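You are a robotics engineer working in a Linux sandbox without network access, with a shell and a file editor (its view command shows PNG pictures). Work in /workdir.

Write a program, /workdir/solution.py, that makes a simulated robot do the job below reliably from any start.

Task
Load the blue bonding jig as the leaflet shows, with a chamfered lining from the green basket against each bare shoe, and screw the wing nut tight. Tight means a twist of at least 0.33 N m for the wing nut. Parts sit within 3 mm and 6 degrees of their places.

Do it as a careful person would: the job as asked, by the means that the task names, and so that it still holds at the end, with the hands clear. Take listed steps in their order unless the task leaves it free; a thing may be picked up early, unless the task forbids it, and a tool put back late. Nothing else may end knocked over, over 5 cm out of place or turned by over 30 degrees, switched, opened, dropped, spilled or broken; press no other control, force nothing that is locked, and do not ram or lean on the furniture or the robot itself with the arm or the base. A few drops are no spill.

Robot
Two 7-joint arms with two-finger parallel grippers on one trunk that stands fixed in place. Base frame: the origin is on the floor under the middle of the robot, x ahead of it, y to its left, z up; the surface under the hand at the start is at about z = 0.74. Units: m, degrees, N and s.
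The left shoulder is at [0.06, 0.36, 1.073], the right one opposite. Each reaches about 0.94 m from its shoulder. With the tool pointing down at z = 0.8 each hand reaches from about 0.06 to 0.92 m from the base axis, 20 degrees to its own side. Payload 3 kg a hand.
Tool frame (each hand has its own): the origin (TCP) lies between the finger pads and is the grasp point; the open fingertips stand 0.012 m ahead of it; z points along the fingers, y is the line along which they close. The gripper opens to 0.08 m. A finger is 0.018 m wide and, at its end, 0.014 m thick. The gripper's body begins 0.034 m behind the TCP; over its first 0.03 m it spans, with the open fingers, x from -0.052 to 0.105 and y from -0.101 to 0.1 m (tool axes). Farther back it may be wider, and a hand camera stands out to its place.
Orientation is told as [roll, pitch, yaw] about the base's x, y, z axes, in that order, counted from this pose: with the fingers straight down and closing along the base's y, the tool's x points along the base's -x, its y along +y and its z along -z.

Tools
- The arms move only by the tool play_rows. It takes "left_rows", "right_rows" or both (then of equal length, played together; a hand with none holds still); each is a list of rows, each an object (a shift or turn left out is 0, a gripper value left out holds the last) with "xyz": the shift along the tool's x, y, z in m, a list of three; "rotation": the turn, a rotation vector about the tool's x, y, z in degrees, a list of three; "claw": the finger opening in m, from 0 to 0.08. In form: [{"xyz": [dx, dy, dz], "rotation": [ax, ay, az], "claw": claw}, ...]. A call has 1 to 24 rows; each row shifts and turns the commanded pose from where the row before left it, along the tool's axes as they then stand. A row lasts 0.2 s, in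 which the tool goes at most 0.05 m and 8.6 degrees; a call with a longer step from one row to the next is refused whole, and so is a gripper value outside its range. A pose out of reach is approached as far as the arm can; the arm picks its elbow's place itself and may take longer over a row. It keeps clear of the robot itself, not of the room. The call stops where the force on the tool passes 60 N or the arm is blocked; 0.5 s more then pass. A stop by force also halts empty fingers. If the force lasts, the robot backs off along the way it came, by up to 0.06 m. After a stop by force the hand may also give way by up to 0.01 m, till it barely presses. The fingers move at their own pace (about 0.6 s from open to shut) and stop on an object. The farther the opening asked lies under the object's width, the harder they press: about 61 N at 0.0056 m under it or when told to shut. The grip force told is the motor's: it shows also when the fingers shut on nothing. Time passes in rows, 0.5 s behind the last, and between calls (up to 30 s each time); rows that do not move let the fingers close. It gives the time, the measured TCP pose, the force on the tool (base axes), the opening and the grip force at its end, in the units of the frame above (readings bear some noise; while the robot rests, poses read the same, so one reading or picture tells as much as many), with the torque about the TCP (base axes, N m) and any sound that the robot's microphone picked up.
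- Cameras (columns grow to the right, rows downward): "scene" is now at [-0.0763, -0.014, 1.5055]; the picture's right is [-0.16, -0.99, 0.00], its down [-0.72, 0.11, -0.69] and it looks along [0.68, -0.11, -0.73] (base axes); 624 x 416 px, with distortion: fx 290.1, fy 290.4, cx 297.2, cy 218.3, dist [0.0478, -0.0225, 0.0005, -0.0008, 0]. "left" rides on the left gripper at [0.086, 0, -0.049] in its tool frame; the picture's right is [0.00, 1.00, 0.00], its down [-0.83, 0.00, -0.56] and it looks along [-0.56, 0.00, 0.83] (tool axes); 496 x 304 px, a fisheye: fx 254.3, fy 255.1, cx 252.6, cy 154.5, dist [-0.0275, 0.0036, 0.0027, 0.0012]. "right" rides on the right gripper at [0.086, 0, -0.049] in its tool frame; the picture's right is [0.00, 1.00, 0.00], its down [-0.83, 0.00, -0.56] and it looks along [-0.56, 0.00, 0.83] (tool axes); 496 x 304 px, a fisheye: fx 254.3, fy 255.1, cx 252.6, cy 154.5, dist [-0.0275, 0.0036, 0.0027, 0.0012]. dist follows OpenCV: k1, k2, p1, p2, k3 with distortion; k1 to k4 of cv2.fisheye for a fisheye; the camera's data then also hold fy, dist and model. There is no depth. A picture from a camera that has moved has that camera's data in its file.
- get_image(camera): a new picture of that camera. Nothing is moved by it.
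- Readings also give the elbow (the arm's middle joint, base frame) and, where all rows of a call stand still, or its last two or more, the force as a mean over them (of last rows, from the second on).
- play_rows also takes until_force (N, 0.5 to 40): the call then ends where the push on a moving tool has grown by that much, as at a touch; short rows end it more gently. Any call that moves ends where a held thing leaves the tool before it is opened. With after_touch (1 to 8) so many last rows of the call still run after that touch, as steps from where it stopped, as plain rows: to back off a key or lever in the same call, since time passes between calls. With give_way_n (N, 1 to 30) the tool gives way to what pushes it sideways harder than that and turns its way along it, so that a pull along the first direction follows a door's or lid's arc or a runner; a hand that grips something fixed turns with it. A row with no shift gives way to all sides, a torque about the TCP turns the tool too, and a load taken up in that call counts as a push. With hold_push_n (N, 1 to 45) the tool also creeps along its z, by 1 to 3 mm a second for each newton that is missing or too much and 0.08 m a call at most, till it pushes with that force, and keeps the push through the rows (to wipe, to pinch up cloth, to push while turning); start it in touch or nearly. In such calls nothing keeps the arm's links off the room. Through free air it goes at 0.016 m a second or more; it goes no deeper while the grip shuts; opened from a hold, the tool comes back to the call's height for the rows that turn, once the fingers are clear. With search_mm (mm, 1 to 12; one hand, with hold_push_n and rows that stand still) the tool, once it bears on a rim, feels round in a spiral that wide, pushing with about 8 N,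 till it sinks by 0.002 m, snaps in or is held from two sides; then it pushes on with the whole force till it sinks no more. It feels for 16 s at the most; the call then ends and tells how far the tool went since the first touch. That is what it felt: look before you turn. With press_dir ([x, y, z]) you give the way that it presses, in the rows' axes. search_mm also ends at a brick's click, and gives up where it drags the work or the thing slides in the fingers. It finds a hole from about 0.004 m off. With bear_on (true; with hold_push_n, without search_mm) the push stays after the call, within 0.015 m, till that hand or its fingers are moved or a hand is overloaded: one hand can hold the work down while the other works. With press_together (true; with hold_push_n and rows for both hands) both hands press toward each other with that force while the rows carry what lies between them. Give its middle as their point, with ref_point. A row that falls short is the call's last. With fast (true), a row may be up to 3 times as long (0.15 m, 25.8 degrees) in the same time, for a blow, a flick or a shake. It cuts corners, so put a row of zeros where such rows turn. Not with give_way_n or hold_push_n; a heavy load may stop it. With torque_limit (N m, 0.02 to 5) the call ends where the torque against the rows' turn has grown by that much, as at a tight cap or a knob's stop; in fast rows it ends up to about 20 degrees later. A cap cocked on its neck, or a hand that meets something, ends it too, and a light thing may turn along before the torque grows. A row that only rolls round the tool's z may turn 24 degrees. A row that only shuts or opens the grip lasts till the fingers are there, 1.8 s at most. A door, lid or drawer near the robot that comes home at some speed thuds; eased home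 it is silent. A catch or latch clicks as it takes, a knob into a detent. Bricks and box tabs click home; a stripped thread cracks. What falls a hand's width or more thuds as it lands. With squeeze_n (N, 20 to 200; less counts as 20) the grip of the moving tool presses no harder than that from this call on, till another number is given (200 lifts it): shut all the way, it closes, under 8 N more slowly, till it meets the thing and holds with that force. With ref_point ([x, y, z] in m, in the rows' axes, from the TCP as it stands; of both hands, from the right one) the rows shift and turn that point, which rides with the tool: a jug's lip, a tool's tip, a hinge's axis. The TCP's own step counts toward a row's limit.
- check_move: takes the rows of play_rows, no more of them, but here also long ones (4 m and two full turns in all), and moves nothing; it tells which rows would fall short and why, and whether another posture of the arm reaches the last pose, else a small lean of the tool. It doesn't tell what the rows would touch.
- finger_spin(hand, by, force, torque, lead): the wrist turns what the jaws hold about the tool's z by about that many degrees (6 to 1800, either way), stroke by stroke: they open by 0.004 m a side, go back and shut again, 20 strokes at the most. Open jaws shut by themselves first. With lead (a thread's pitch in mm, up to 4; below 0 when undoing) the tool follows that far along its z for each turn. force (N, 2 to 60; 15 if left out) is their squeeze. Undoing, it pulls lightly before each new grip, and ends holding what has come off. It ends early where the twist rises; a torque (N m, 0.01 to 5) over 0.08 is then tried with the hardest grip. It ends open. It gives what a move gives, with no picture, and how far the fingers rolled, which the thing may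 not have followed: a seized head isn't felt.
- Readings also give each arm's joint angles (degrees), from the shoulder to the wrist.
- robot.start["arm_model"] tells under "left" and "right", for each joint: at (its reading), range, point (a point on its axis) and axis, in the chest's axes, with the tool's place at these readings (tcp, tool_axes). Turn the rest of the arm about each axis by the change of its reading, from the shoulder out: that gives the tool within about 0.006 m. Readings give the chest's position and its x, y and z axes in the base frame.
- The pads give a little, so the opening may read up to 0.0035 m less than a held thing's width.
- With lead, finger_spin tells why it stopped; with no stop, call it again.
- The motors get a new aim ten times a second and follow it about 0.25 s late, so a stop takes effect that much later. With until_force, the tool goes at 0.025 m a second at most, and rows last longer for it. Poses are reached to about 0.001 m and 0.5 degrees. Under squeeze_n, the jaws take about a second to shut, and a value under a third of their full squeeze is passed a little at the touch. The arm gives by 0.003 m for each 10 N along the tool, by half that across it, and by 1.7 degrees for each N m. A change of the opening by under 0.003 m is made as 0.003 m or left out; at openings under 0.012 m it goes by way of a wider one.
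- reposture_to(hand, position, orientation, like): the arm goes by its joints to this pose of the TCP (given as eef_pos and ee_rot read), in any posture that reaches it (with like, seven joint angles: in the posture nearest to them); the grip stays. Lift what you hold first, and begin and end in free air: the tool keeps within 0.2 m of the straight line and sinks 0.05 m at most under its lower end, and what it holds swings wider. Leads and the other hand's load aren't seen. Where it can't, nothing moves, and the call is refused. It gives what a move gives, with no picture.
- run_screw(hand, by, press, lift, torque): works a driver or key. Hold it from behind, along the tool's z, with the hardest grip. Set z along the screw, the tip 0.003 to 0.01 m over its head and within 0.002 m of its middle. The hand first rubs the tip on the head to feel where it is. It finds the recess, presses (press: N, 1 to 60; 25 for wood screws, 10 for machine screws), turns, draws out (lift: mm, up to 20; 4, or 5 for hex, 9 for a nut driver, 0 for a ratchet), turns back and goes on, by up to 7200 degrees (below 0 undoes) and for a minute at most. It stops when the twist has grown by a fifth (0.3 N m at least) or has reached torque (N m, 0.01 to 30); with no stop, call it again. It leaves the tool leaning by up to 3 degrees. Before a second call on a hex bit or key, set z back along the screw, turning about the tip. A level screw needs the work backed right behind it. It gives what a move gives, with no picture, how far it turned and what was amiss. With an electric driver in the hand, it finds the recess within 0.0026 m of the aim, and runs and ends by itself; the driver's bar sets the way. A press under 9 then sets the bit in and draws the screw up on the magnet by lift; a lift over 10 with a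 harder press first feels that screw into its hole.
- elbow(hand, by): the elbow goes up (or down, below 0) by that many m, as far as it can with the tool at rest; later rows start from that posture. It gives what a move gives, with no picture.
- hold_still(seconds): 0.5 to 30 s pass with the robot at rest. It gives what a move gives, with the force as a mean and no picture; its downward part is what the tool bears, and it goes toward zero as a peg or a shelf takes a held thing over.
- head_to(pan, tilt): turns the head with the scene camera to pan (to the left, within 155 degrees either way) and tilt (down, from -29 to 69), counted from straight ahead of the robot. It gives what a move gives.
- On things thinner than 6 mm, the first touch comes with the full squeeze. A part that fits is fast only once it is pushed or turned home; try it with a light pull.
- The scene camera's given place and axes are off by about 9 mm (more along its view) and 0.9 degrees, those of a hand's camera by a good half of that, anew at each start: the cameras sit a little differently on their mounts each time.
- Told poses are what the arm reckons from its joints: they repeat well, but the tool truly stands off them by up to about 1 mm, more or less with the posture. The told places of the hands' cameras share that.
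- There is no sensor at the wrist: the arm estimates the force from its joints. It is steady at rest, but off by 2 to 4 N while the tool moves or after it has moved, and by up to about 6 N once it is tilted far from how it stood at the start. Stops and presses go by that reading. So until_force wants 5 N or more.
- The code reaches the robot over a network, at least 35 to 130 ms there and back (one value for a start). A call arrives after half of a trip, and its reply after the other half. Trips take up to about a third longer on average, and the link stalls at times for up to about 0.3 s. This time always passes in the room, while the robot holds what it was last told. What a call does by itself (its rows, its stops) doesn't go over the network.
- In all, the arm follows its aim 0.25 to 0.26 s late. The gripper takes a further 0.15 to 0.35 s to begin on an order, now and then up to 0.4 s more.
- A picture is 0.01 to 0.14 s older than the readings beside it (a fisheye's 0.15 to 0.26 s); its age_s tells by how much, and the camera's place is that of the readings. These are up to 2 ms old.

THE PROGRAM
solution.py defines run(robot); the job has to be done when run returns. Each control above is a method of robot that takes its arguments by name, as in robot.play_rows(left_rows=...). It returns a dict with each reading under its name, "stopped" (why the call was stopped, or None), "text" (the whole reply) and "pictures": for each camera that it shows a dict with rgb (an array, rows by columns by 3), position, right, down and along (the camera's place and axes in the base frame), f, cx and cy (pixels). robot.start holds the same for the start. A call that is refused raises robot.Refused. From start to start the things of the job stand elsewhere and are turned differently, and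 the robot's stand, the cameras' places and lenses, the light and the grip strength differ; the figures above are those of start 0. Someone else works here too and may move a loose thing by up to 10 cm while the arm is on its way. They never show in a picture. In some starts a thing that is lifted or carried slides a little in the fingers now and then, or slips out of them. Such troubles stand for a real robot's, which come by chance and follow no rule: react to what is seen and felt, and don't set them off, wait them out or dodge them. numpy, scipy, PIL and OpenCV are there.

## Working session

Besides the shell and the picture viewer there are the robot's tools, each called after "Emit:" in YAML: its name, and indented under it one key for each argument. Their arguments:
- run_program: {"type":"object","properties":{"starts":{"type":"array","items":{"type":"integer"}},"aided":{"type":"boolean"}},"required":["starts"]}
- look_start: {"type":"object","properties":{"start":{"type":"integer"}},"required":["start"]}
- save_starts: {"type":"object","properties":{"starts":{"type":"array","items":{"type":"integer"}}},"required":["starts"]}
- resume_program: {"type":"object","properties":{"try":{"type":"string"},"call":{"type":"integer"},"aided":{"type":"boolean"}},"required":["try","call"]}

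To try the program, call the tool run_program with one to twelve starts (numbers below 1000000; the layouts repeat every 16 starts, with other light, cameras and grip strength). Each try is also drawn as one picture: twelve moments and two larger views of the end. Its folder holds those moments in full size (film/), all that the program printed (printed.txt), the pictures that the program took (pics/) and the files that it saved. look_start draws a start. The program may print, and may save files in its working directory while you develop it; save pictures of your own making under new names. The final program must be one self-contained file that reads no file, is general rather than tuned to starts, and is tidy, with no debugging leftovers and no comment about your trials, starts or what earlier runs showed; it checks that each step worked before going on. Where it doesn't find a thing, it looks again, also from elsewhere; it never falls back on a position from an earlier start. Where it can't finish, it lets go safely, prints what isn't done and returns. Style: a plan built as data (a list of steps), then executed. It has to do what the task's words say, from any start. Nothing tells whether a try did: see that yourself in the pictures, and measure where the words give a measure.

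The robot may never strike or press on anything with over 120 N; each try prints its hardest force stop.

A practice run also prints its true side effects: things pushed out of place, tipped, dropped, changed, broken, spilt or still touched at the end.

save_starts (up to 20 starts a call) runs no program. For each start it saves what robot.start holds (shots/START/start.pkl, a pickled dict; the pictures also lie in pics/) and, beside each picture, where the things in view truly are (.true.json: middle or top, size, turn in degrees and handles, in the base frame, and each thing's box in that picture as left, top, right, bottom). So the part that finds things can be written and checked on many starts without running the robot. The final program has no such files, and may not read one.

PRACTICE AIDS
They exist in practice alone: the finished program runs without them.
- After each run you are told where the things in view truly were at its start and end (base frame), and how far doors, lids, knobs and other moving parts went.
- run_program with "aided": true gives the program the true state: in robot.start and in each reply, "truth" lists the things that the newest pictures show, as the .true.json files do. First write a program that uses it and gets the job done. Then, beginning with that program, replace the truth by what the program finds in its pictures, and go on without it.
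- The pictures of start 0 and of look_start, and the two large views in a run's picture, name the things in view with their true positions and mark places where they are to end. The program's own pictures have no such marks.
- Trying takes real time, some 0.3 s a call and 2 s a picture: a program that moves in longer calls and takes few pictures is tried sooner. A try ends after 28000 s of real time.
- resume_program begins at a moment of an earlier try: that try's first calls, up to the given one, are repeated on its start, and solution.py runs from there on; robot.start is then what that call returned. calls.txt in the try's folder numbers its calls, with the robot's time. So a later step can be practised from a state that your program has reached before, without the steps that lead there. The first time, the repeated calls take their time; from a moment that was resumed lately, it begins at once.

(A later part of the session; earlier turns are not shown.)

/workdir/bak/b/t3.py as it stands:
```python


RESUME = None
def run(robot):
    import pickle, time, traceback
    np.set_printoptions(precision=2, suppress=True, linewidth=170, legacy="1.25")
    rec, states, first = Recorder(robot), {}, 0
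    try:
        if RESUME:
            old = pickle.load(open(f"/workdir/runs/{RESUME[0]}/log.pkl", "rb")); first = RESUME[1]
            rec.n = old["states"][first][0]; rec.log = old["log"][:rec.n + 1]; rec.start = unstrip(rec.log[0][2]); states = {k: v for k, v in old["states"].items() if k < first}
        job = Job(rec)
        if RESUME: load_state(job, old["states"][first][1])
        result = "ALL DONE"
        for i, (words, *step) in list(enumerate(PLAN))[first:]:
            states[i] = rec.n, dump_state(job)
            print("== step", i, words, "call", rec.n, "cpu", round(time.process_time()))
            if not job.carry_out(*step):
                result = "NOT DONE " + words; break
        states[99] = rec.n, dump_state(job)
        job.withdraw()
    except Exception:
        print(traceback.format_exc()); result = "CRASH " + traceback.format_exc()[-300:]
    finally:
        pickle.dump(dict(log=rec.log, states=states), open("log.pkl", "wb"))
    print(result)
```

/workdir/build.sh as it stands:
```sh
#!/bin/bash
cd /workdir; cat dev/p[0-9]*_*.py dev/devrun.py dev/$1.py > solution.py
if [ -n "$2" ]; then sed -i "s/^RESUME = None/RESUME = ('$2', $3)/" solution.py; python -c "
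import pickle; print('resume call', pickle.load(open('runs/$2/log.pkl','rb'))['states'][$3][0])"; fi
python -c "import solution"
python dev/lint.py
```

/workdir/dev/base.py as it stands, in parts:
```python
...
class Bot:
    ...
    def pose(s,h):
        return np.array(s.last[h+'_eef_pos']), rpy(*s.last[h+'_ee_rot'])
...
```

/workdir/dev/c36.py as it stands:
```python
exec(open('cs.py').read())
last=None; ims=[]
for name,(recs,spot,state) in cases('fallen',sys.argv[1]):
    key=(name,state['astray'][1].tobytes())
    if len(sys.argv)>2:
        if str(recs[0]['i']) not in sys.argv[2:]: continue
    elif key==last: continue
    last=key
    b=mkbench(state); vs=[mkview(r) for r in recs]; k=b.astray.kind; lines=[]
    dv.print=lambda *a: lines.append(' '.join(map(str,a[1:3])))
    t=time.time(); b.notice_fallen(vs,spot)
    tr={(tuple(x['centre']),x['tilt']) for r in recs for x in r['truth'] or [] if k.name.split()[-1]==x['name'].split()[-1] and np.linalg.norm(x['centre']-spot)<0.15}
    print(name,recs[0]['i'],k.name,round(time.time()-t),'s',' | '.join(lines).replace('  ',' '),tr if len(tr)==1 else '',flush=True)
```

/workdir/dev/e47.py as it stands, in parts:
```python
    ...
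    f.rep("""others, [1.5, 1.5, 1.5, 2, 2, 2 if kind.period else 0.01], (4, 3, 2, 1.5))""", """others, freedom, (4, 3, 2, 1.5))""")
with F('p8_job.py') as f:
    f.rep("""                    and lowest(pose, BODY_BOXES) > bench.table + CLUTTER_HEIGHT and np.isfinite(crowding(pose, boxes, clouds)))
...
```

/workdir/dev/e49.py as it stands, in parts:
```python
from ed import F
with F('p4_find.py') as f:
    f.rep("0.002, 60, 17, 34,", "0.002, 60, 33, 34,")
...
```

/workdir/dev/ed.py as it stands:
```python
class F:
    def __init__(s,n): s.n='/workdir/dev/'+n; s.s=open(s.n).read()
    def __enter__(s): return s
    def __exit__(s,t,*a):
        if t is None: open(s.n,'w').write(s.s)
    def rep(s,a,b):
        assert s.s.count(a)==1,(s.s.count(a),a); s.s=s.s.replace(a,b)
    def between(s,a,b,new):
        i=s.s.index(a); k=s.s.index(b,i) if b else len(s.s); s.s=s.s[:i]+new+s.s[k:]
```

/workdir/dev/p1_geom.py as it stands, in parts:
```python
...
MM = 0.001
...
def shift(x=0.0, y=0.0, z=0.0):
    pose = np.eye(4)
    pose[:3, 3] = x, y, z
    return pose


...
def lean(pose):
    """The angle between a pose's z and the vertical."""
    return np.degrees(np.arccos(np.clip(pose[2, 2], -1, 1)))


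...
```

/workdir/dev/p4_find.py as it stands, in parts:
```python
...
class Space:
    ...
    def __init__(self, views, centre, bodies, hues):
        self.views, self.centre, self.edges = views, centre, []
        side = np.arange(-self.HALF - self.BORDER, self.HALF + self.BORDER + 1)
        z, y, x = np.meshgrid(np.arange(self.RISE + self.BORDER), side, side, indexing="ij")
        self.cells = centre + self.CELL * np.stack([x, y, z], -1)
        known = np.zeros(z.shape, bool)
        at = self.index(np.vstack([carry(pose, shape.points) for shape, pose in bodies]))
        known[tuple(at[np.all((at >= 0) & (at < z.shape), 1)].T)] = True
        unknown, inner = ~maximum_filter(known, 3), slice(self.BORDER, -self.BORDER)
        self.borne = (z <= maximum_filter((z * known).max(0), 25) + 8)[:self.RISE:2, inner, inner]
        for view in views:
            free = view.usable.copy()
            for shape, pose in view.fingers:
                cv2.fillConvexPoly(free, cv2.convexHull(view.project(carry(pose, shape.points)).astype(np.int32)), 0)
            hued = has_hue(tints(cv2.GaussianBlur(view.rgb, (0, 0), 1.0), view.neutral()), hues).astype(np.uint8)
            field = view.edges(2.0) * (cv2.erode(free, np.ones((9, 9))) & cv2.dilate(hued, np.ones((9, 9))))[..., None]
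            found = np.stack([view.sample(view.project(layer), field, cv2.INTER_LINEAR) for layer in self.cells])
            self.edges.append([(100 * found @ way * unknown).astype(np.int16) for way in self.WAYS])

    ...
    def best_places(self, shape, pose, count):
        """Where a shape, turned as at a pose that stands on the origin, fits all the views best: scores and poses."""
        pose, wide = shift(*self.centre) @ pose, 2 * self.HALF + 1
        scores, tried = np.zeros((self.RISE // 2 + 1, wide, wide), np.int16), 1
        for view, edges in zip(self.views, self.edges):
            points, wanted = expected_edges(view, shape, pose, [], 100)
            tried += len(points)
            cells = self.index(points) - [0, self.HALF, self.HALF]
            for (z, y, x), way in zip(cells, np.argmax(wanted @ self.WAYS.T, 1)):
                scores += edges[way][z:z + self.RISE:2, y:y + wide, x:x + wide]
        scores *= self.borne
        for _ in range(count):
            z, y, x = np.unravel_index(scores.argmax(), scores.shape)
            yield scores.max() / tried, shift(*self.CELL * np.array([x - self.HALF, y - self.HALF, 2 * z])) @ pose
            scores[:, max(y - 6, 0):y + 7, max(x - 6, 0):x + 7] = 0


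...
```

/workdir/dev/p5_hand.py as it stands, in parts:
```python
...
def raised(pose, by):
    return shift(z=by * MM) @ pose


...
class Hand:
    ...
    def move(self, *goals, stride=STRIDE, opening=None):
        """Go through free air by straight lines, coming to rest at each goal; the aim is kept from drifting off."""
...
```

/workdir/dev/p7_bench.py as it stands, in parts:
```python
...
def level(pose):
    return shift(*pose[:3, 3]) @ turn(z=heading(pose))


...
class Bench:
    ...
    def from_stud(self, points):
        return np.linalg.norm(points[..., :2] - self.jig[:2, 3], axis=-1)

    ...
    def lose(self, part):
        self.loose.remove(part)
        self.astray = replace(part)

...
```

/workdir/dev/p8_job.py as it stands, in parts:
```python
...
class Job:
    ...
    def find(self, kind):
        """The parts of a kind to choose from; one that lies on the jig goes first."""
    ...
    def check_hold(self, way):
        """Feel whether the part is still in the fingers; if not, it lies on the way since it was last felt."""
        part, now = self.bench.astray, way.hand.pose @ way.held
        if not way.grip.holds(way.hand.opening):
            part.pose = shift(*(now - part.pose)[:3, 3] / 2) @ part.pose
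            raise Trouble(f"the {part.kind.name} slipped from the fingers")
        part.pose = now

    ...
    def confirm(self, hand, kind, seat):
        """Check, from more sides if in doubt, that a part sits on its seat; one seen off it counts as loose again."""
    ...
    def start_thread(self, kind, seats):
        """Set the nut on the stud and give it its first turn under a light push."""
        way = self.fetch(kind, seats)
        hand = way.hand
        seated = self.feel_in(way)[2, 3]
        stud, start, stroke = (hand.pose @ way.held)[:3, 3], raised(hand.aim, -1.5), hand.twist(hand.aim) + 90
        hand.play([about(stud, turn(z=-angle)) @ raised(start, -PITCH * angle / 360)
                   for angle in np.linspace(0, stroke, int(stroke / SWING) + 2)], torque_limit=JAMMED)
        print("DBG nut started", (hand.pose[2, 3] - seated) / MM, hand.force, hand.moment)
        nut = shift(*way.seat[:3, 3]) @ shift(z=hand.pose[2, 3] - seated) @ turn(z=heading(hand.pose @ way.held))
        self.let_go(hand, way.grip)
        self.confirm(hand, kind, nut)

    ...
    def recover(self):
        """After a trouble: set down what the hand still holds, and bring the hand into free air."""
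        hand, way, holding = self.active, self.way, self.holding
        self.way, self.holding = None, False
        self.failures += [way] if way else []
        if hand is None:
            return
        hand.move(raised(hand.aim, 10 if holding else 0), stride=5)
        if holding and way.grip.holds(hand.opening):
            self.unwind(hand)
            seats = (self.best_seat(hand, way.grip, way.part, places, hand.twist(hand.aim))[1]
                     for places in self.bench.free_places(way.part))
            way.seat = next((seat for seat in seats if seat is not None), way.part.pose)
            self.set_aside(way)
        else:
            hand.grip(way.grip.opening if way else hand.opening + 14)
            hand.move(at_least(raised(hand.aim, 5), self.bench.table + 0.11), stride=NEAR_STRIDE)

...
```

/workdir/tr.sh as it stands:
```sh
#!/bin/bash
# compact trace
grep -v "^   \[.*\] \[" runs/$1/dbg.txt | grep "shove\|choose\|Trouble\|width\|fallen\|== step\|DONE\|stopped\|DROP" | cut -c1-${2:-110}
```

```bash
cd /workdir/dev && cat > e50.py <<'EOF'
from ed import F
with F('p4_find.py') as f:
    f.rep("""        self.borne = (z <= maximum_filter((z * known).max(0), 25) + 8)[:self.RISE:2, inner, inner]
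""", """        borne = (z <= maximum_filter((z * known).max(0), 25) + 8)[:self.RISE:2, inner, inner]
        self.borne = borne[borne.any((1, 2))]       # where a part's lowest point can be without hanging in the air
""")
    f.rep("""        pose, wide = shift(*self.centre) @ pose, 2 * self.HALF + 1
        scores, tried = np.zeros((self.RISE // 2 + 1, wide, wide), np.int16), 1
""", """        pose, high, wide = shift(*self.centre) @ pose, 2 * len(self.borne), 2 * self.HALF + 1
        scores, tried = np.zeros(self.borne.shape, np.int16), 1
""")
    f.rep("edges[way][z:z + self.RISE:2,", "edges[way][z:z + high:2,")
with F('p8_job.py') as f:
    f.rep("""            part.pose = shift(*(now - part.pose)[:3, 3] / 2) @ part.pose
""", """            part.pose, self.holding = shift(*(now - part.pose)[:3, 3] / 2) @ part.pose, False
""")
    f.rep("""        hand.move(raised(hand.aim, 10 if holding else 0), stride=5)
""", """        if holding:
            self.bench.astray.pose = hand.pose @ way.held
        hand.move(raised(hand.aim, 10 if holding else 0), stride=5)
""")
    f.rep('''        """Set the nut on the stud and give it its first turn under a light push."""
''', '''        """Set the nut on the stud, unless it has fallen onto it, and give it its first turn under a light push."""
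        for part in self.find(kind):
            if self.bench.from_stud(part.pose[:3, 3]) < 3 * MM and lean(part.pose) < 5:
                self.bench.lose(part)
                self.confirm(self.active, kind, level(part.pose))
                return
''')
EOF
python e50.py; cd ..; grep -h "nut started" runs/043*/dbg.txt | cut -c1-50;  ./build.sh t3 043_start62 11
```

```text
DBG nut started 9.421264434093857 [ 0.8  3.9 -1.6]
DBG nut started 7.937486389916537 [-2.7  1.7  3.5]
DBG nut started 8.675414261731905 [0.1 0.8 4.9] [ 
DBG nut started 8.277941087267982 [-4.9 -0.5  6.1]
DBG nut started 8.644427287264778 [3.8 1.7 2.1] [-
DBG nut started 8.947579775872905 [-2.3 -3.9 -1.8]
DBG nut started 8.606081554470512 [ 8.   6.3 -3.1]
resume call 206
unused {'WING'}
```

Emit:
resume_program:
  try: "043_start62"
  call: 206

```text
start 62: the program ran to its end; ended at 526 s after 83 calls; force stops 0; side effects: none; picture: runs/044_start62/film.png
truly, at the start (base frame, m): clamp ring middle [0.592, -0.239, 0.749], turned -45.0 degrees; spreader cone middle [0.617, 0.044, 0.755], turned 65.0 degrees; chamfered lining middle [0.444, 0.215, 0.755], turned -5.0 degrees; bare clutch shoe middle [0.424, -0.167, 0.752], turned -89.0 degrees; chamfered lining middle [0.499, 0.226, 0.755], turned 2.0 degrees; bare clutch shoe middle [0.349, -0.213, 0.752], turned -1.0 degrees; chamfered lining middle [0.554, 0.217, 0.755], turned 9.0 degrees; bare clutch shoe middle [0.437, -0.274, 0.752], turned 135.0 degrees; thick washer middle [0.371, -0.075, 0.756], turned 96.0 degrees; wing nut middle [0.64, -0.086, 0.753], turned -50.0 degrees; washer rest middle [0.371, -0.075, 0.748], turned -84.0 degrees; green basket middle [0.5, 0.221, 0.78], turned 1.0 degrees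; red-taped bundle middle [0.471, -0.367, 0.752], turned 77.0 degrees; leaflet middle [0.811, 0.084, 0.874], turned -94.0 degrees; blue-taped bundle middle [0.591, -0.421, 0.752], turned -101.0 degrees
truly, at the end (base frame, m): clamp ring middle [0.489, -0.014, 0.763], turned -15.0 degrees; spreader cone middle [0.49, -0.014, 0.776], turned 33.0 degrees; chamfered lining middle [0.442, -0.013, 0.765], turned 180.0 degrees; bare clutch shoe middle [0.505, -0.043, 0.766], turned -62.0 degrees; chamfered lining middle [0.513, 0.027, 0.765], turned 59.0 degrees; bare clutch shoe middle [0.506, 0.014, 0.766], turned 58.0 degrees; chamfered lining middle [0.511, -0.057, 0.765], turned -62.0 degrees; bare clutch shoe middle [0.457, -0.014, 0.766], turned 179.0 degrees; thick washer middle [0.49, -0.015, 0.791], turned 98.0 degrees; wing nut middle [0.49, -0.015, 0.804], turned 98.0 degrees; brown mailer front wall middle [0.336, -0.651, 0.743], turned to 0.0 degrees (shut 90.0, open 0.0); brown mailer right front ear middle [0.335, -0.77, 0.743], turned to -0.0 degrees (shut 90.0, open 0.0); brown mailer middle [0.424, -0.653, 0.743], turned -91.0 degrees; brown mailer left front ear middle [0.34, -0.532, 0.743], turned to -0.0 degrees (shut 90.0, open 0.0); brown mailer right outer wall middle [0.421, -0.778, 0.743], turned to 0.0 degrees (shut 90.0, open 0.0); brown mailer left outer wall middle [0.426, -0.528, 0.743], turned to 0.0 degrees (shut 90.0, open 0.0)
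truly, parts that move: brown mailer front wall turns from 90 (shut) to 0 (open) degrees: 0 at the start, 0 to 0 on the way, 0 at the end; brown mailer right front ear turns from 90 (shut) to 0 (open) degrees: -0 at the start, -0 to -0 on the way, -0 at the end; brown mailer left front ear turns from 90 (shut) to 0 (open) degrees: -0 at the start, -0 to -0 on the way, -0 at the end; brown mailer right outer wall turns from 90 (shut) to 0 (open) degrees: 0 at the start, 0 to 0 on the way, 0 at the end; brown mailer left outer wall turns from 90 (shut) to 0 (open) degrees: 0 at the start, 0 to 0 on the way, 0 at the end; brown mailer left inner wall turns from 90 (shut) to 0 (open) degrees: 0 at the start, 0 to 0 on the way, 0 at the end; brown mailer left wall top turns from 90 (shut) to 0 (open) degrees: 0 at the start, 0 to 0 on the way, 0 at the end; brown mailer left lid wing turns from 90 (shut) to 0 (open) degrees: 0 at the start, 0 to 0 on the way, 0 at the end
ALL DONE
```

```bash
cd /workdir && ./tr.sh 044_start62; ./build.sh t3; cd dev; export OMP_NUM_THREADS=1 OPENBLAS_NUM_THREADS=1; timeout 560 python c36.py '*' 2>&1 | cut -c1-200
```

```text
== step 11 start the wing nut on its thread call 206 cpu 1
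DBG choose right [0. 0. 8.] 62 lean 0 0 0 0
DBG width 48.599999999999994
   [223] stopped: stopped in row 6 (right hand): the force on the tool changed by as much as was asked; the co
== step 12 screw the wing nut tight call 229 cpu 5
   [279] stopped: stopped in row 17 (right hand): the torque grew by the amount asked; the commanded pose is n
   [281] stopped: stopped in row 3 (right hand): the torque grew by the amount asked; the commanded pose is no
ALL DONE
unused {'WING'}
029_start32 64 shoe 6 s 1.63 [ 635. -251. 748.] 0; 1.63 [ 635. -251. 748.] 0; {((0.636, -0.25, 0.75), 0)}
029_start32 104 clamp ring 4 s 1.63 [ 802. -137. 751.] 5; 1.62 [ 802. -137. 751.] 5; {((0.801, -0.136, 0.753), 5)}
029_start32 178 lining 10 s 1.88 [527. 89. 753.] 4; 1.87 [527. 89. 754.] 3; 
029_start32 226 lining 29 s 1.32 [630. -40. 767.] 5; 0.00 [661. -32. 749.] 1!; | 1.70 [657. -38. 769.] 24; 1.37 [642. -34. 775.] 18; {((0.644, -0.036, 0.764), 0)}
029_start32 256 lining 7 s 2.06 [450. 18. 752.] 0; 2.06 [450. 18. 752.] 0; {((0.449, 0.019, 0.753), 180)}
029_start32 267 lining 8 s 2.05 [449. 18. 752.] 0; 2.04 [449. 18. 752.] 1; {((0.449, 0.019, 0.753), 180)}
029_start32 292 lining 6 s 2.06 [ 758. -205. 748.] 0; 2.06 [ 758. -205. 748.] 0; {((0.758, -0.205, 0.75), 180)}
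029_start32 331 spreader cone 6 s 1.63 [668. -57. 792.] 23; 0.96 [670. -54. 791.] 3; {((0.668, -0.057, 0.793), 23)}
029_start32 354 spreader cone 4 s 1.67 [ 758. -204. 751.] 0; 1.00 [ 759. -203. 752.] 177; {((0.758, -0.203, 0.753), 0)}
029_start32 393 washer 2 s 1.60 [ 552. -150. 743.] 3; 0.98 [627. -54. 771.] 17; {((0.552, -0.149, 0.745), 11)}
029_start32 406 washer 2 s 1.63 [ 552. -150. 743.] 6; 0.78 [624. -57. 775.] 1; {((0.552, -0.149, 0.745), 11)}
029_start32 432 wing nut 7 s 1.87 [783. -79. 749.] 2; 1.78 [783. -79. 749.] 2; {((0.783, -0.079, 0.751), 0)}
029_start32 456 wing nut 56 s 0.00 [ 628. -113. 785.] 0; 0.00 [ 622. -105. 786.] 2; | 0.88 [695. -93. 789.] 107!; 0.86 [698. -91. 781.] 110; | 1.16 [676. -76. 787.] 44; 1.02 [675. -78. 790.] 39; {((0.
030_start39 117 lining 8 s 1.97 [468. 138. 748.] 0; 1.94 [468. 138. 748.] 1; 
030_start39 184 lining 8 s 1.90 [ 749. -141. 741.] 1; 1.89 [ 749. -141. 741.] 1; 
030_start39 268 wing nut 8 s 1.55 [752.  3. 743.] 3; 1.53 [752.  3. 743.] 1; 
030_start39 291 wing nut 7 s 1.61 [ 752. -137. 743.] 1; 1.53 [ 752. -137. 743.] 1; 
030_start40 88 clamp ring 5 s 1.66 [778. -65. 756.] 7; 1.66 [778. -65. 756.] 7; 
030_start40 96 clamp ring 4 s 1.66 [777. -65. 757.] 7; 1.64 [777. -66. 756.] 7; 
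030_start40 104 clamp ring 5 s 1.67 [777. -66. 757.] 7; 1.65 [777. -66. 756.] 7; 
030_start40 112 clamp ring 4 s 1.62 [778. -66. 755.] 6; 1.61 [778. -66. 755.] 6; 
030_start40 120 clamp ring 5 s 1.63 [777. -65. 756.] 7; 1.62 [777. -65. 756.] 7; 
030_start40 131 clamp ring 5 s 1.64 [778. -66. 756.] 6; 1.63 [778. -66. 756.] 6; 
030_start40 144 clamp ring 4 s 1.61 [777. -66. 756.] 7; 1.59 [777. -66. 756.] 7; 
030_start40 153 clamp ring 4 s 1.65 [778. -65. 755.] 6; 1.61 [777. -65. 756.] 7; 
030_start40 162 clamp ring 5 s 1.61 [777. -66. 757.] 7; 1.61 [777. -66. 757.] 7; 
030_start40 171 clamp ring 5 s 1.63 [777. -66. 757.] 7; 1.61 [777. -66. 756.] 7; 
030_start40 180 clamp ring 5 s 1.65 [777. -65. 756.] 7; 1.64 [777. -65. 757.] 7; 
030_start40 192 clamp ring 4 s 1.64 [777. -65. 756.] 7; 1.63 [777. -65. 756.] 7; 
030_start40 218 clamp ring 3 s 1.64 [ 742. -184. 749.] 0; 1.63 [ 742. -184. 749.] 1; 
030_start42 184 lining 9 s 1.91 [488. 252. 760.] 0; 1.91 [488. 252. 760.] 0; 
030_start42 261 wing nut 7 s 1.69 [762. -20. 758.] 1; 1.68 [762. -20. 758.] 1; 
030_start43 103 shoe 4 s 1.48 [ 614. -176. 741.] 1; 1.48 [ 614. -176. 741.] 0; 
030_start43 141 clamp ring 3 s 1.56 [ 750. -104. 738.] 0; 1.26 [ 753. -103. 738.] 5; 
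030_start43 172 lining 8 s 1.84 [391. 167. 742.] 1; 1.83 [391. 167. 742.] 1; 
030_start43 284 wing nut 6 s 1.61 [704. -81. 739.] 124; 1.60 [705. -81. 739.] 124; 
030_start43 315 wing nut 6 s 1.58 [705. -81. 738.] 124; 1.53 [705. -81. 738.] 124; 
030_start43 414 wing nut 7 s 1.68 [704. -80. 740.] 125; 1.65 [704. -81. 739.] 125; 
030_start43 439 wing nut 7 s 1.66 [ 687. -105. 737.] 126; 1.54 [ 687. -105. 737.] 123; 
030_start43 448 wing nut 7 s 1.60 [ 686. -104. 739.] 123; 1.59 [ 686. -104. 739.] 122; 
030_start43 457 wing nut 7 s 1.67 [ 687. -104. 738.] 126; 1.66 [ 687. -104. 739.] 125; 
030_start43 466 wing nut 7 s 1.66 [ 687. -105. 738.] 125; 1.64 [ 687. -105. 738.] 125; 
030_start43 475 wing nut 6 s 1.69 [ 687. -104. 738.] 125; 1.66 [ 687. -104. 739.] 125; 
030_start43 498 wing nut 8 s 1.65 [ 691. -105. 740.] 90; 1.63 [ 691. -104. 740.] 91; 
030_start43 515 wing nut 8 s 1.51 [ 695. -102. 739.] 94; 1.47 [ 695. -102. 740.] 90; 
030_start43 533 wing nut 7 s 1.52 [ 699. -101. 741.] 94; 1.48 [ 699. -100. 741.] 98; 
030_start43 556 wing nut 7 s 1.55 [703. -99. 740.] 95; 1.49 [ 703. -100. 741.] 94; 
030_start44 143 lining 10 s 1.96 [530. 149. 750.] 2; 1.96 [530. 149. 750.] 3; 
030_start44 223 wing nut 8 s 1.78 [ 760. -162. 751.] 1; 1.78 [ 760. -162. 751.] 2; 
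030_start45 33 shoe 6 s 1.60 [675. -76. 756.] 0; 1.03 [758. -34. 758.] 66!; 
030_start46 201 wing nut 6 s 1.79 [ 490. -180. 752.] 0; 1.52 [ 490. -180. 752.] 3; 
030_start47 219 wing nut 8 s 1.71 [771. -97. 751.] 4; 1.64 [770. -98. 754.] 2; 
```

```bash
cd /workdir && ./build.sh t3 043_start62 99; cd dev; python c33.py | cut -c1-130;  python c36.py '029*' 456 | cut -c1-400
```

```text
resume call 342
unused {'WING'}
019_start21 step 2 call 25 w 0.0766 dt 1.5 moved [ 0.  0. 21.] from jig 224 open 0.0665 []
020_start18 step 4 call 65 w 0.076 dt 1.4 moved [ 1. -0. 21.] from jig 175 open 0.0502 []
020_start21 step 2 call 25 w 0.0766 dt 1.5 moved [-0.  0. 22.] from jig 224 open 0.0665 []
021_start24 step 2 call 26 w 0.0767 dt 3.0 moved [ 0.  0. 73.] from jig 159 open 0.0666 []
021_start24 step 3 call 58 w 0.0767 dt 1.7 moved [ 0.  0. 23.] from jig 173 open 0.0632 []
021_start31 step 2 call 30 w 0.0764 dt 3.1 moved [ 0. -0. 73.] from jig 175 open 0.0473 []
021_start31 step 3 call 64 w 0.0764 dt 3.0 moved [ 0. -1. 74.] from jig 246 open 0.0663 []
022_start24 step 0 call 108 w 0.024 dt 2.9 moved [-0.  1. 73.] from jig 245 open 0.0 []
022_start24 step 0 call 122 w 0.024 dt 2.8 moved [-0.  0. 72.] from jig 153 open 0.0 []
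022_start31 step 0 call 46 w 0.0239 dt 3.1 moved [-0.  1. 73.] from jig 250 open 0.0 []
026_start13 step 4 call 391 w 0.0764 dt 3.2 moved [ 2.  2. 74.] from jig 141 open 0.068 []
028_start23 step 3 call 54 w 0.0766 dt 3.6 moved [-15.  56.  49.] from jig 208 open 0.068 []
030_start39 step 6 call 110 w 0.0041 dt 3.1 moved [ 0. -0. 90.] from jig 223 open 0.0 []
030_start40 step 5 call 83 w 0.0056 dt 3.6 moved [-34.   3.  74.] from jig 89 open 0.0 []
030_start43 step 5 call 136 w 0.0062 dt 3.7 moved [-46.  25.  73.] from jig 125 open 0.0 []
030_start43 step 11 call 279 w 0.049 dt 3.3 moved [-12.  11.  69.] from jig 99 open 0.041 []
030_start45 step 2 call 28 w 0.0766 dt 3.3 moved [ 1.  3. 77.] from jig 120 open 0.068 []
032_start39 step 2 call 28 w 0.0764 dt 1.5 moved [ 0.  0. 23.] from jig 187 open 0.068 []
032_start39 step 4 call 108 w 0.0767 dt 3.0 moved [ 3.  1. 50.] from jig 192 open 0.068 []
032_start39 step 5 call 212 w 0.0055 dt 4.0 moved [-87.  36.  73.] from jig 38 open 0.0 []
032_start39 step 9 call 640 w 0.0294 dt 3.0 moved [ 0.  0. 71.] from jig 195 open 0.0195 []
032_start43 step 5 call 140 w 0.0058 dt 3.6 moved [-16.  23.  73.] from jig 263 open 0.0 []
032_start43 step 9 call 445 w 0.0298 dt 3.1 moved [-1. -0. 86.] from jig 123 open 0.0213 []
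033_start46 step 8 call 560 w 0.0192 dt 0.7 moved [-0. -0.  6.] from jig 254 open 0.0111 []
039_start59 step 5 call 91 w 0.0062 dt 1.7 moved [-0.  0. 22.] from jig 177 open 0.0 []
043_start62 step 11 call 218 w 0.0486 dt 9.7 moved [-151.   71.   74.] from jig 1 open 0.0418 []
043_start64 step 5 call 88 w 0.0058 dt 3.5 moved [ -3.   1. 109.] from jig 232 open 0.0 []
043_start64 step 6 call 128 w 0.0037 dt 2.9 moved [-1.  1. 81.] from jig 237 open 0.0 []
029_start32 456 wing nut 56 s 0.00 [ 628. -113. 785.] 0; 0.00 [ 622. -105. 786.] 2; | 0.88 [695. -93. 789.] 107!; 0.86 [698. -91. 781.] 110; | 1.16 [676. -76. 787.] 44; 1.02 [675. -78. 790.] 39; {((0.678, -0.07, 0.792), 51)}
```

Emit:
resume_program:
  try: "043_start62"
  call: 342

```text
start 62: the program ran to its end; ended at 1144 s after 119 calls; force stops 0; side effects: none; picture: runs/045_start62/film.png
truly, at the start (base frame, m): clamp ring middle [0.592, -0.239, 0.749], turned -45.0 degrees; spreader cone middle [0.617, 0.044, 0.755], turned 65.0 degrees; chamfered lining middle [0.444, 0.215, 0.755], turned -5.0 degrees; bare clutch shoe middle [0.424, -0.167, 0.752], turned -89.0 degrees; chamfered lining middle [0.499, 0.226, 0.755], turned 2.0 degrees; bare clutch shoe middle [0.349, -0.213, 0.752], turned -1.0 degrees; chamfered lining middle [0.554, 0.217, 0.755], turned 9.0 degrees; bare clutch shoe middle [0.437, -0.274, 0.752], turned 135.0 degrees; thick washer middle [0.371, -0.075, 0.756], turned 96.0 degrees; wing nut middle [0.64, -0.086, 0.753], turned -50.0 degrees; washer rest middle [0.371, -0.075, 0.748], turned -84.0 degrees; green basket middle [0.5, 0.221, 0.78], turned 1.0 degrees; red-taped bundle middle [0.471, -0.367, 0.752], turned 77.0 degrees; leaflet middle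 [0.811, 0.084, 0.874], turned -94.0 degrees; blue-taped bundle middle [0.591, -0.421, 0.752], turned -101.0 degrees
truly, at the end (base frame, m): clamp ring middle [0.489, -0.014, 0.763], turned -15.0 degrees; spreader cone middle [0.49, -0.014, 0.776], turned 33.0 degrees; chamfered lining middle [0.442, -0.013, 0.765], turned 180.0 degrees; bare clutch shoe middle [0.505, -0.043, 0.766], turned -62.0 degrees; chamfered lining middle [0.513, 0.027, 0.765], turned 59.0 degrees; bare clutch shoe middle [0.506, 0.014, 0.766], turned 58.0 degrees; chamfered lining middle [0.511, -0.057, 0.765], turned -62.0 degrees; bare clutch shoe middle [0.457, -0.014, 0.766], turned 179.0 degrees; thick washer middle [0.49, -0.015, 0.791], turned 98.0 degrees; wing nut middle [0.49, -0.015, 0.804], turned 94.0 degrees; brown mailer front wall middle [0.336, -0.651, 0.743], turned to 0.0 degrees (shut 90.0, open 0.0); brown mailer right front ear middle [0.335, -0.77, 0.743], turned to -0.0 degrees (shut 90.0, open 0.0); brown mailer middle [0.424, -0.653, 0.743], turned -91.0 degrees; brown mailer left front ear middle [0.34, -0.532, 0.743], turned to -0.0 degrees (shut 90.0, open 0.0); brown mailer right outer wall middle [0.421, -0.778, 0.743], turned to 0.0 degrees (shut 90.0, open 0.0); brown mailer left outer wall middle [0.426, -0.528, 0.743], turned to 0.0 degrees (shut 90.0, open 0.0)
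truly, parts that move: brown mailer left inner wall turns from 90 (shut) to 0 (open) degrees: 0 at the start, 0 to 0 on the way, 0 at the end; brown mailer left lid wing turns from 90 (shut) to 0 (open) degrees: 0 at the start, 0 to 0 on the way, 0 at the end; brown mailer left back ear turns from 90 (shut) to 0 (open) degrees: 0 at the start, 0 to 0 on the way, 0 at the end; brown mailer left wall top turns from 90 (shut) to 0 (open) degrees: 0 at the start, 0 to 0 on the way, 0 at the end; brown mailer left outer wall turns from 90 (shut) to 0 (open) degrees: 0 at the start, 0 to 0 on the way, 0 at the end; brown mailer front wall turns from 90 (shut) to 0 (open) degrees: 0 at the start, 0 to 0 on the way, 0 at the end; brown mailer left front ear turns from 90 (shut) to 0 (open) degrees: -0 at the start, -0 to -0 on the way, -0 at the end; brown mailer back wall turns from 90 (shut) to 0 (open) degrees: -0 at the start, -0 to -0 on the way, -0 at the end
ALL DONE
```

```bash
cd /workdir && grep -v "picture\|survey" runs/045_start62/dbg.txt | cut -c1-140 | head -40
```

```text
== step 11 start the wing nut on its thread call 342 cpu 1
DBG unwound [17.0, -20.1, -12.1, 135.1, -4.3, 64.8, 7.3]
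DBG fallen 1.51 [489. -15. 813.] 1; 1.51 [489. -15. 813.] 1; 1.16 [489. -15. 813.] 2;
DBG seated wing nut 0.73 [-0.19  0.27  0.36 -0.53 -0.45  0.25] 0.5872262301867132 0.7362723096711541
== step 12 screw the wing nut tight call 399 cpu 29
DBG stroke 9.3 145 [4.9 4.4 1. ] [-0.55  0.16  0.05] 20.1
DBG stroke 8.7 180 [4.3 3.4 0.1] [-0.25  0.04 -0.11] 20.1
DBG stroke 8.0 181 [3.6 1.5 1.7] [0.03 0.06 0.08] 20.1
DBG stroke 7.2 180 [ 2.   2.4 -0.2] [-0.07  0.04 -0.03] 20.1
DBG stroke 6.5 181 [ 0.3  3.6 -0.2] [-0.25 -0.15  0.03] 20.1
DBG stroke 5.7 180 [4.4 1.6 0. ] [0.03 0.27 0.01] 20.1
DBG stroke 5.0 180 [ 2.1  2.2 -0.4] [-0.26 -0.19  0.16] 20.1
DBG stroke 4.2 180 [ 2.8  2.7 -2. ] [-0.11  0.02  0.01] 20.1
DBG stroke 3.5 181 [ 1.2  3.5 -1.2] [-0.03 -0.12  0.05] 20.1
DBG stroke 2.7 180 [4.2 3.7 0.1] [-0.32  0.12  0.1 ] 20.1
DBG stroke 2.0 180 [6.2 4.4 0.1] [-0.45  0.1   0.08] 20.1
DBG stroke 1.2 181 [ 6.   6.1 -1.1] [-0.56  0.15 -0.05] 20.1
   [451] stopped: stopped in row 17 (right hand): the torque grew by the amount asked; the commanded pose is now the measured one
DBG stroke 0.5 125 [ 1.1  1.6 -0.6] [-0.14  0.26  0.14] 19.7
   [453] stopped: stopped in row 4 (right hand): the torque grew by the amount asked; the commanded pose is now the measured one
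DBG stroke -0.1 5 [ 1.1  2.6 -0.8] [-0.28  0.19  0.28] 20.1
DBG tight 0.8 [ 0.28  0.16  0.42  0.47 -1.63 95.68] 0.4578475875033309
ALL DONE
```

```bash
cd /workdir && diff dev/t3.py dev/t9.py; ./build.sh t3
```

```text
3a4
> DROPS = range(2, 10)
15a17,41
>         rng = np.random.default_rng(int(abs(robot.start["left_eef_pos"][0]) * 1e4 + robot.start["pictures"]["left"]["f"] * 100))
>         plain, drops = job.carry_to, set()
>         def carry_to(way, height):
>             b, h = job.bench, way.hand
>             if height != 30 and len(b.placed) not in drops and len(b.placed) in DROPS:
>                 drops.add(len(b.placed))
>                 real, got = h.move, []
>                 h.move = lambda *goals, **kw: got.extend(goals)
>                 load = carry(way.held, way.part.kind.shape.points)
>                 job.travel(h, raised(way.seat @ inv(way.held), height), load=load)
>                 h.move = real
>                 poses = [h.aim]
>                 for g in got: poses += h.path(poses[-1], g, LOADED_STRIDE) + [g]
>                 h.play(poses[1:rng.integers(5, 9)])
>                 boxes = np.concatenate([hand_boxes(way.grip.loose, 0), [[load.min(0), load.max(0)]]])
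>                 for _ in range(60):
>                     x = rng.uniform(-1, 1, 3) * (12 if way.part.kind is RINGS else 50)
>                     pose = h.aim @ nudge([*rng.uniform(-20, 20, 2), -10, *x])
>                     if all(h.strain(p) < 2 and lowest(p, boxes) > b.table + 0.03 and np.isfinite(crowding(p, boxes, b.clouds(margin=5.0))) for p in h.path(h.aim, pose, 10)):
>                         h.move(pose); break
>                 print("DBG DROP", way.part.kind.name, "at", as_six(inv(b.jig) @ h.aim)[:3], "lean", round(lean(h.aim @ way.held)))
>                 h.grip(way.grip.loose); h.move(raised(h.aim, 40)); h.grip(way.grip.width - 8)
>                 job.check_hold(way)
>             plain(way, height)
>         job.carry_to = carry_to
unused {'WING'}
```

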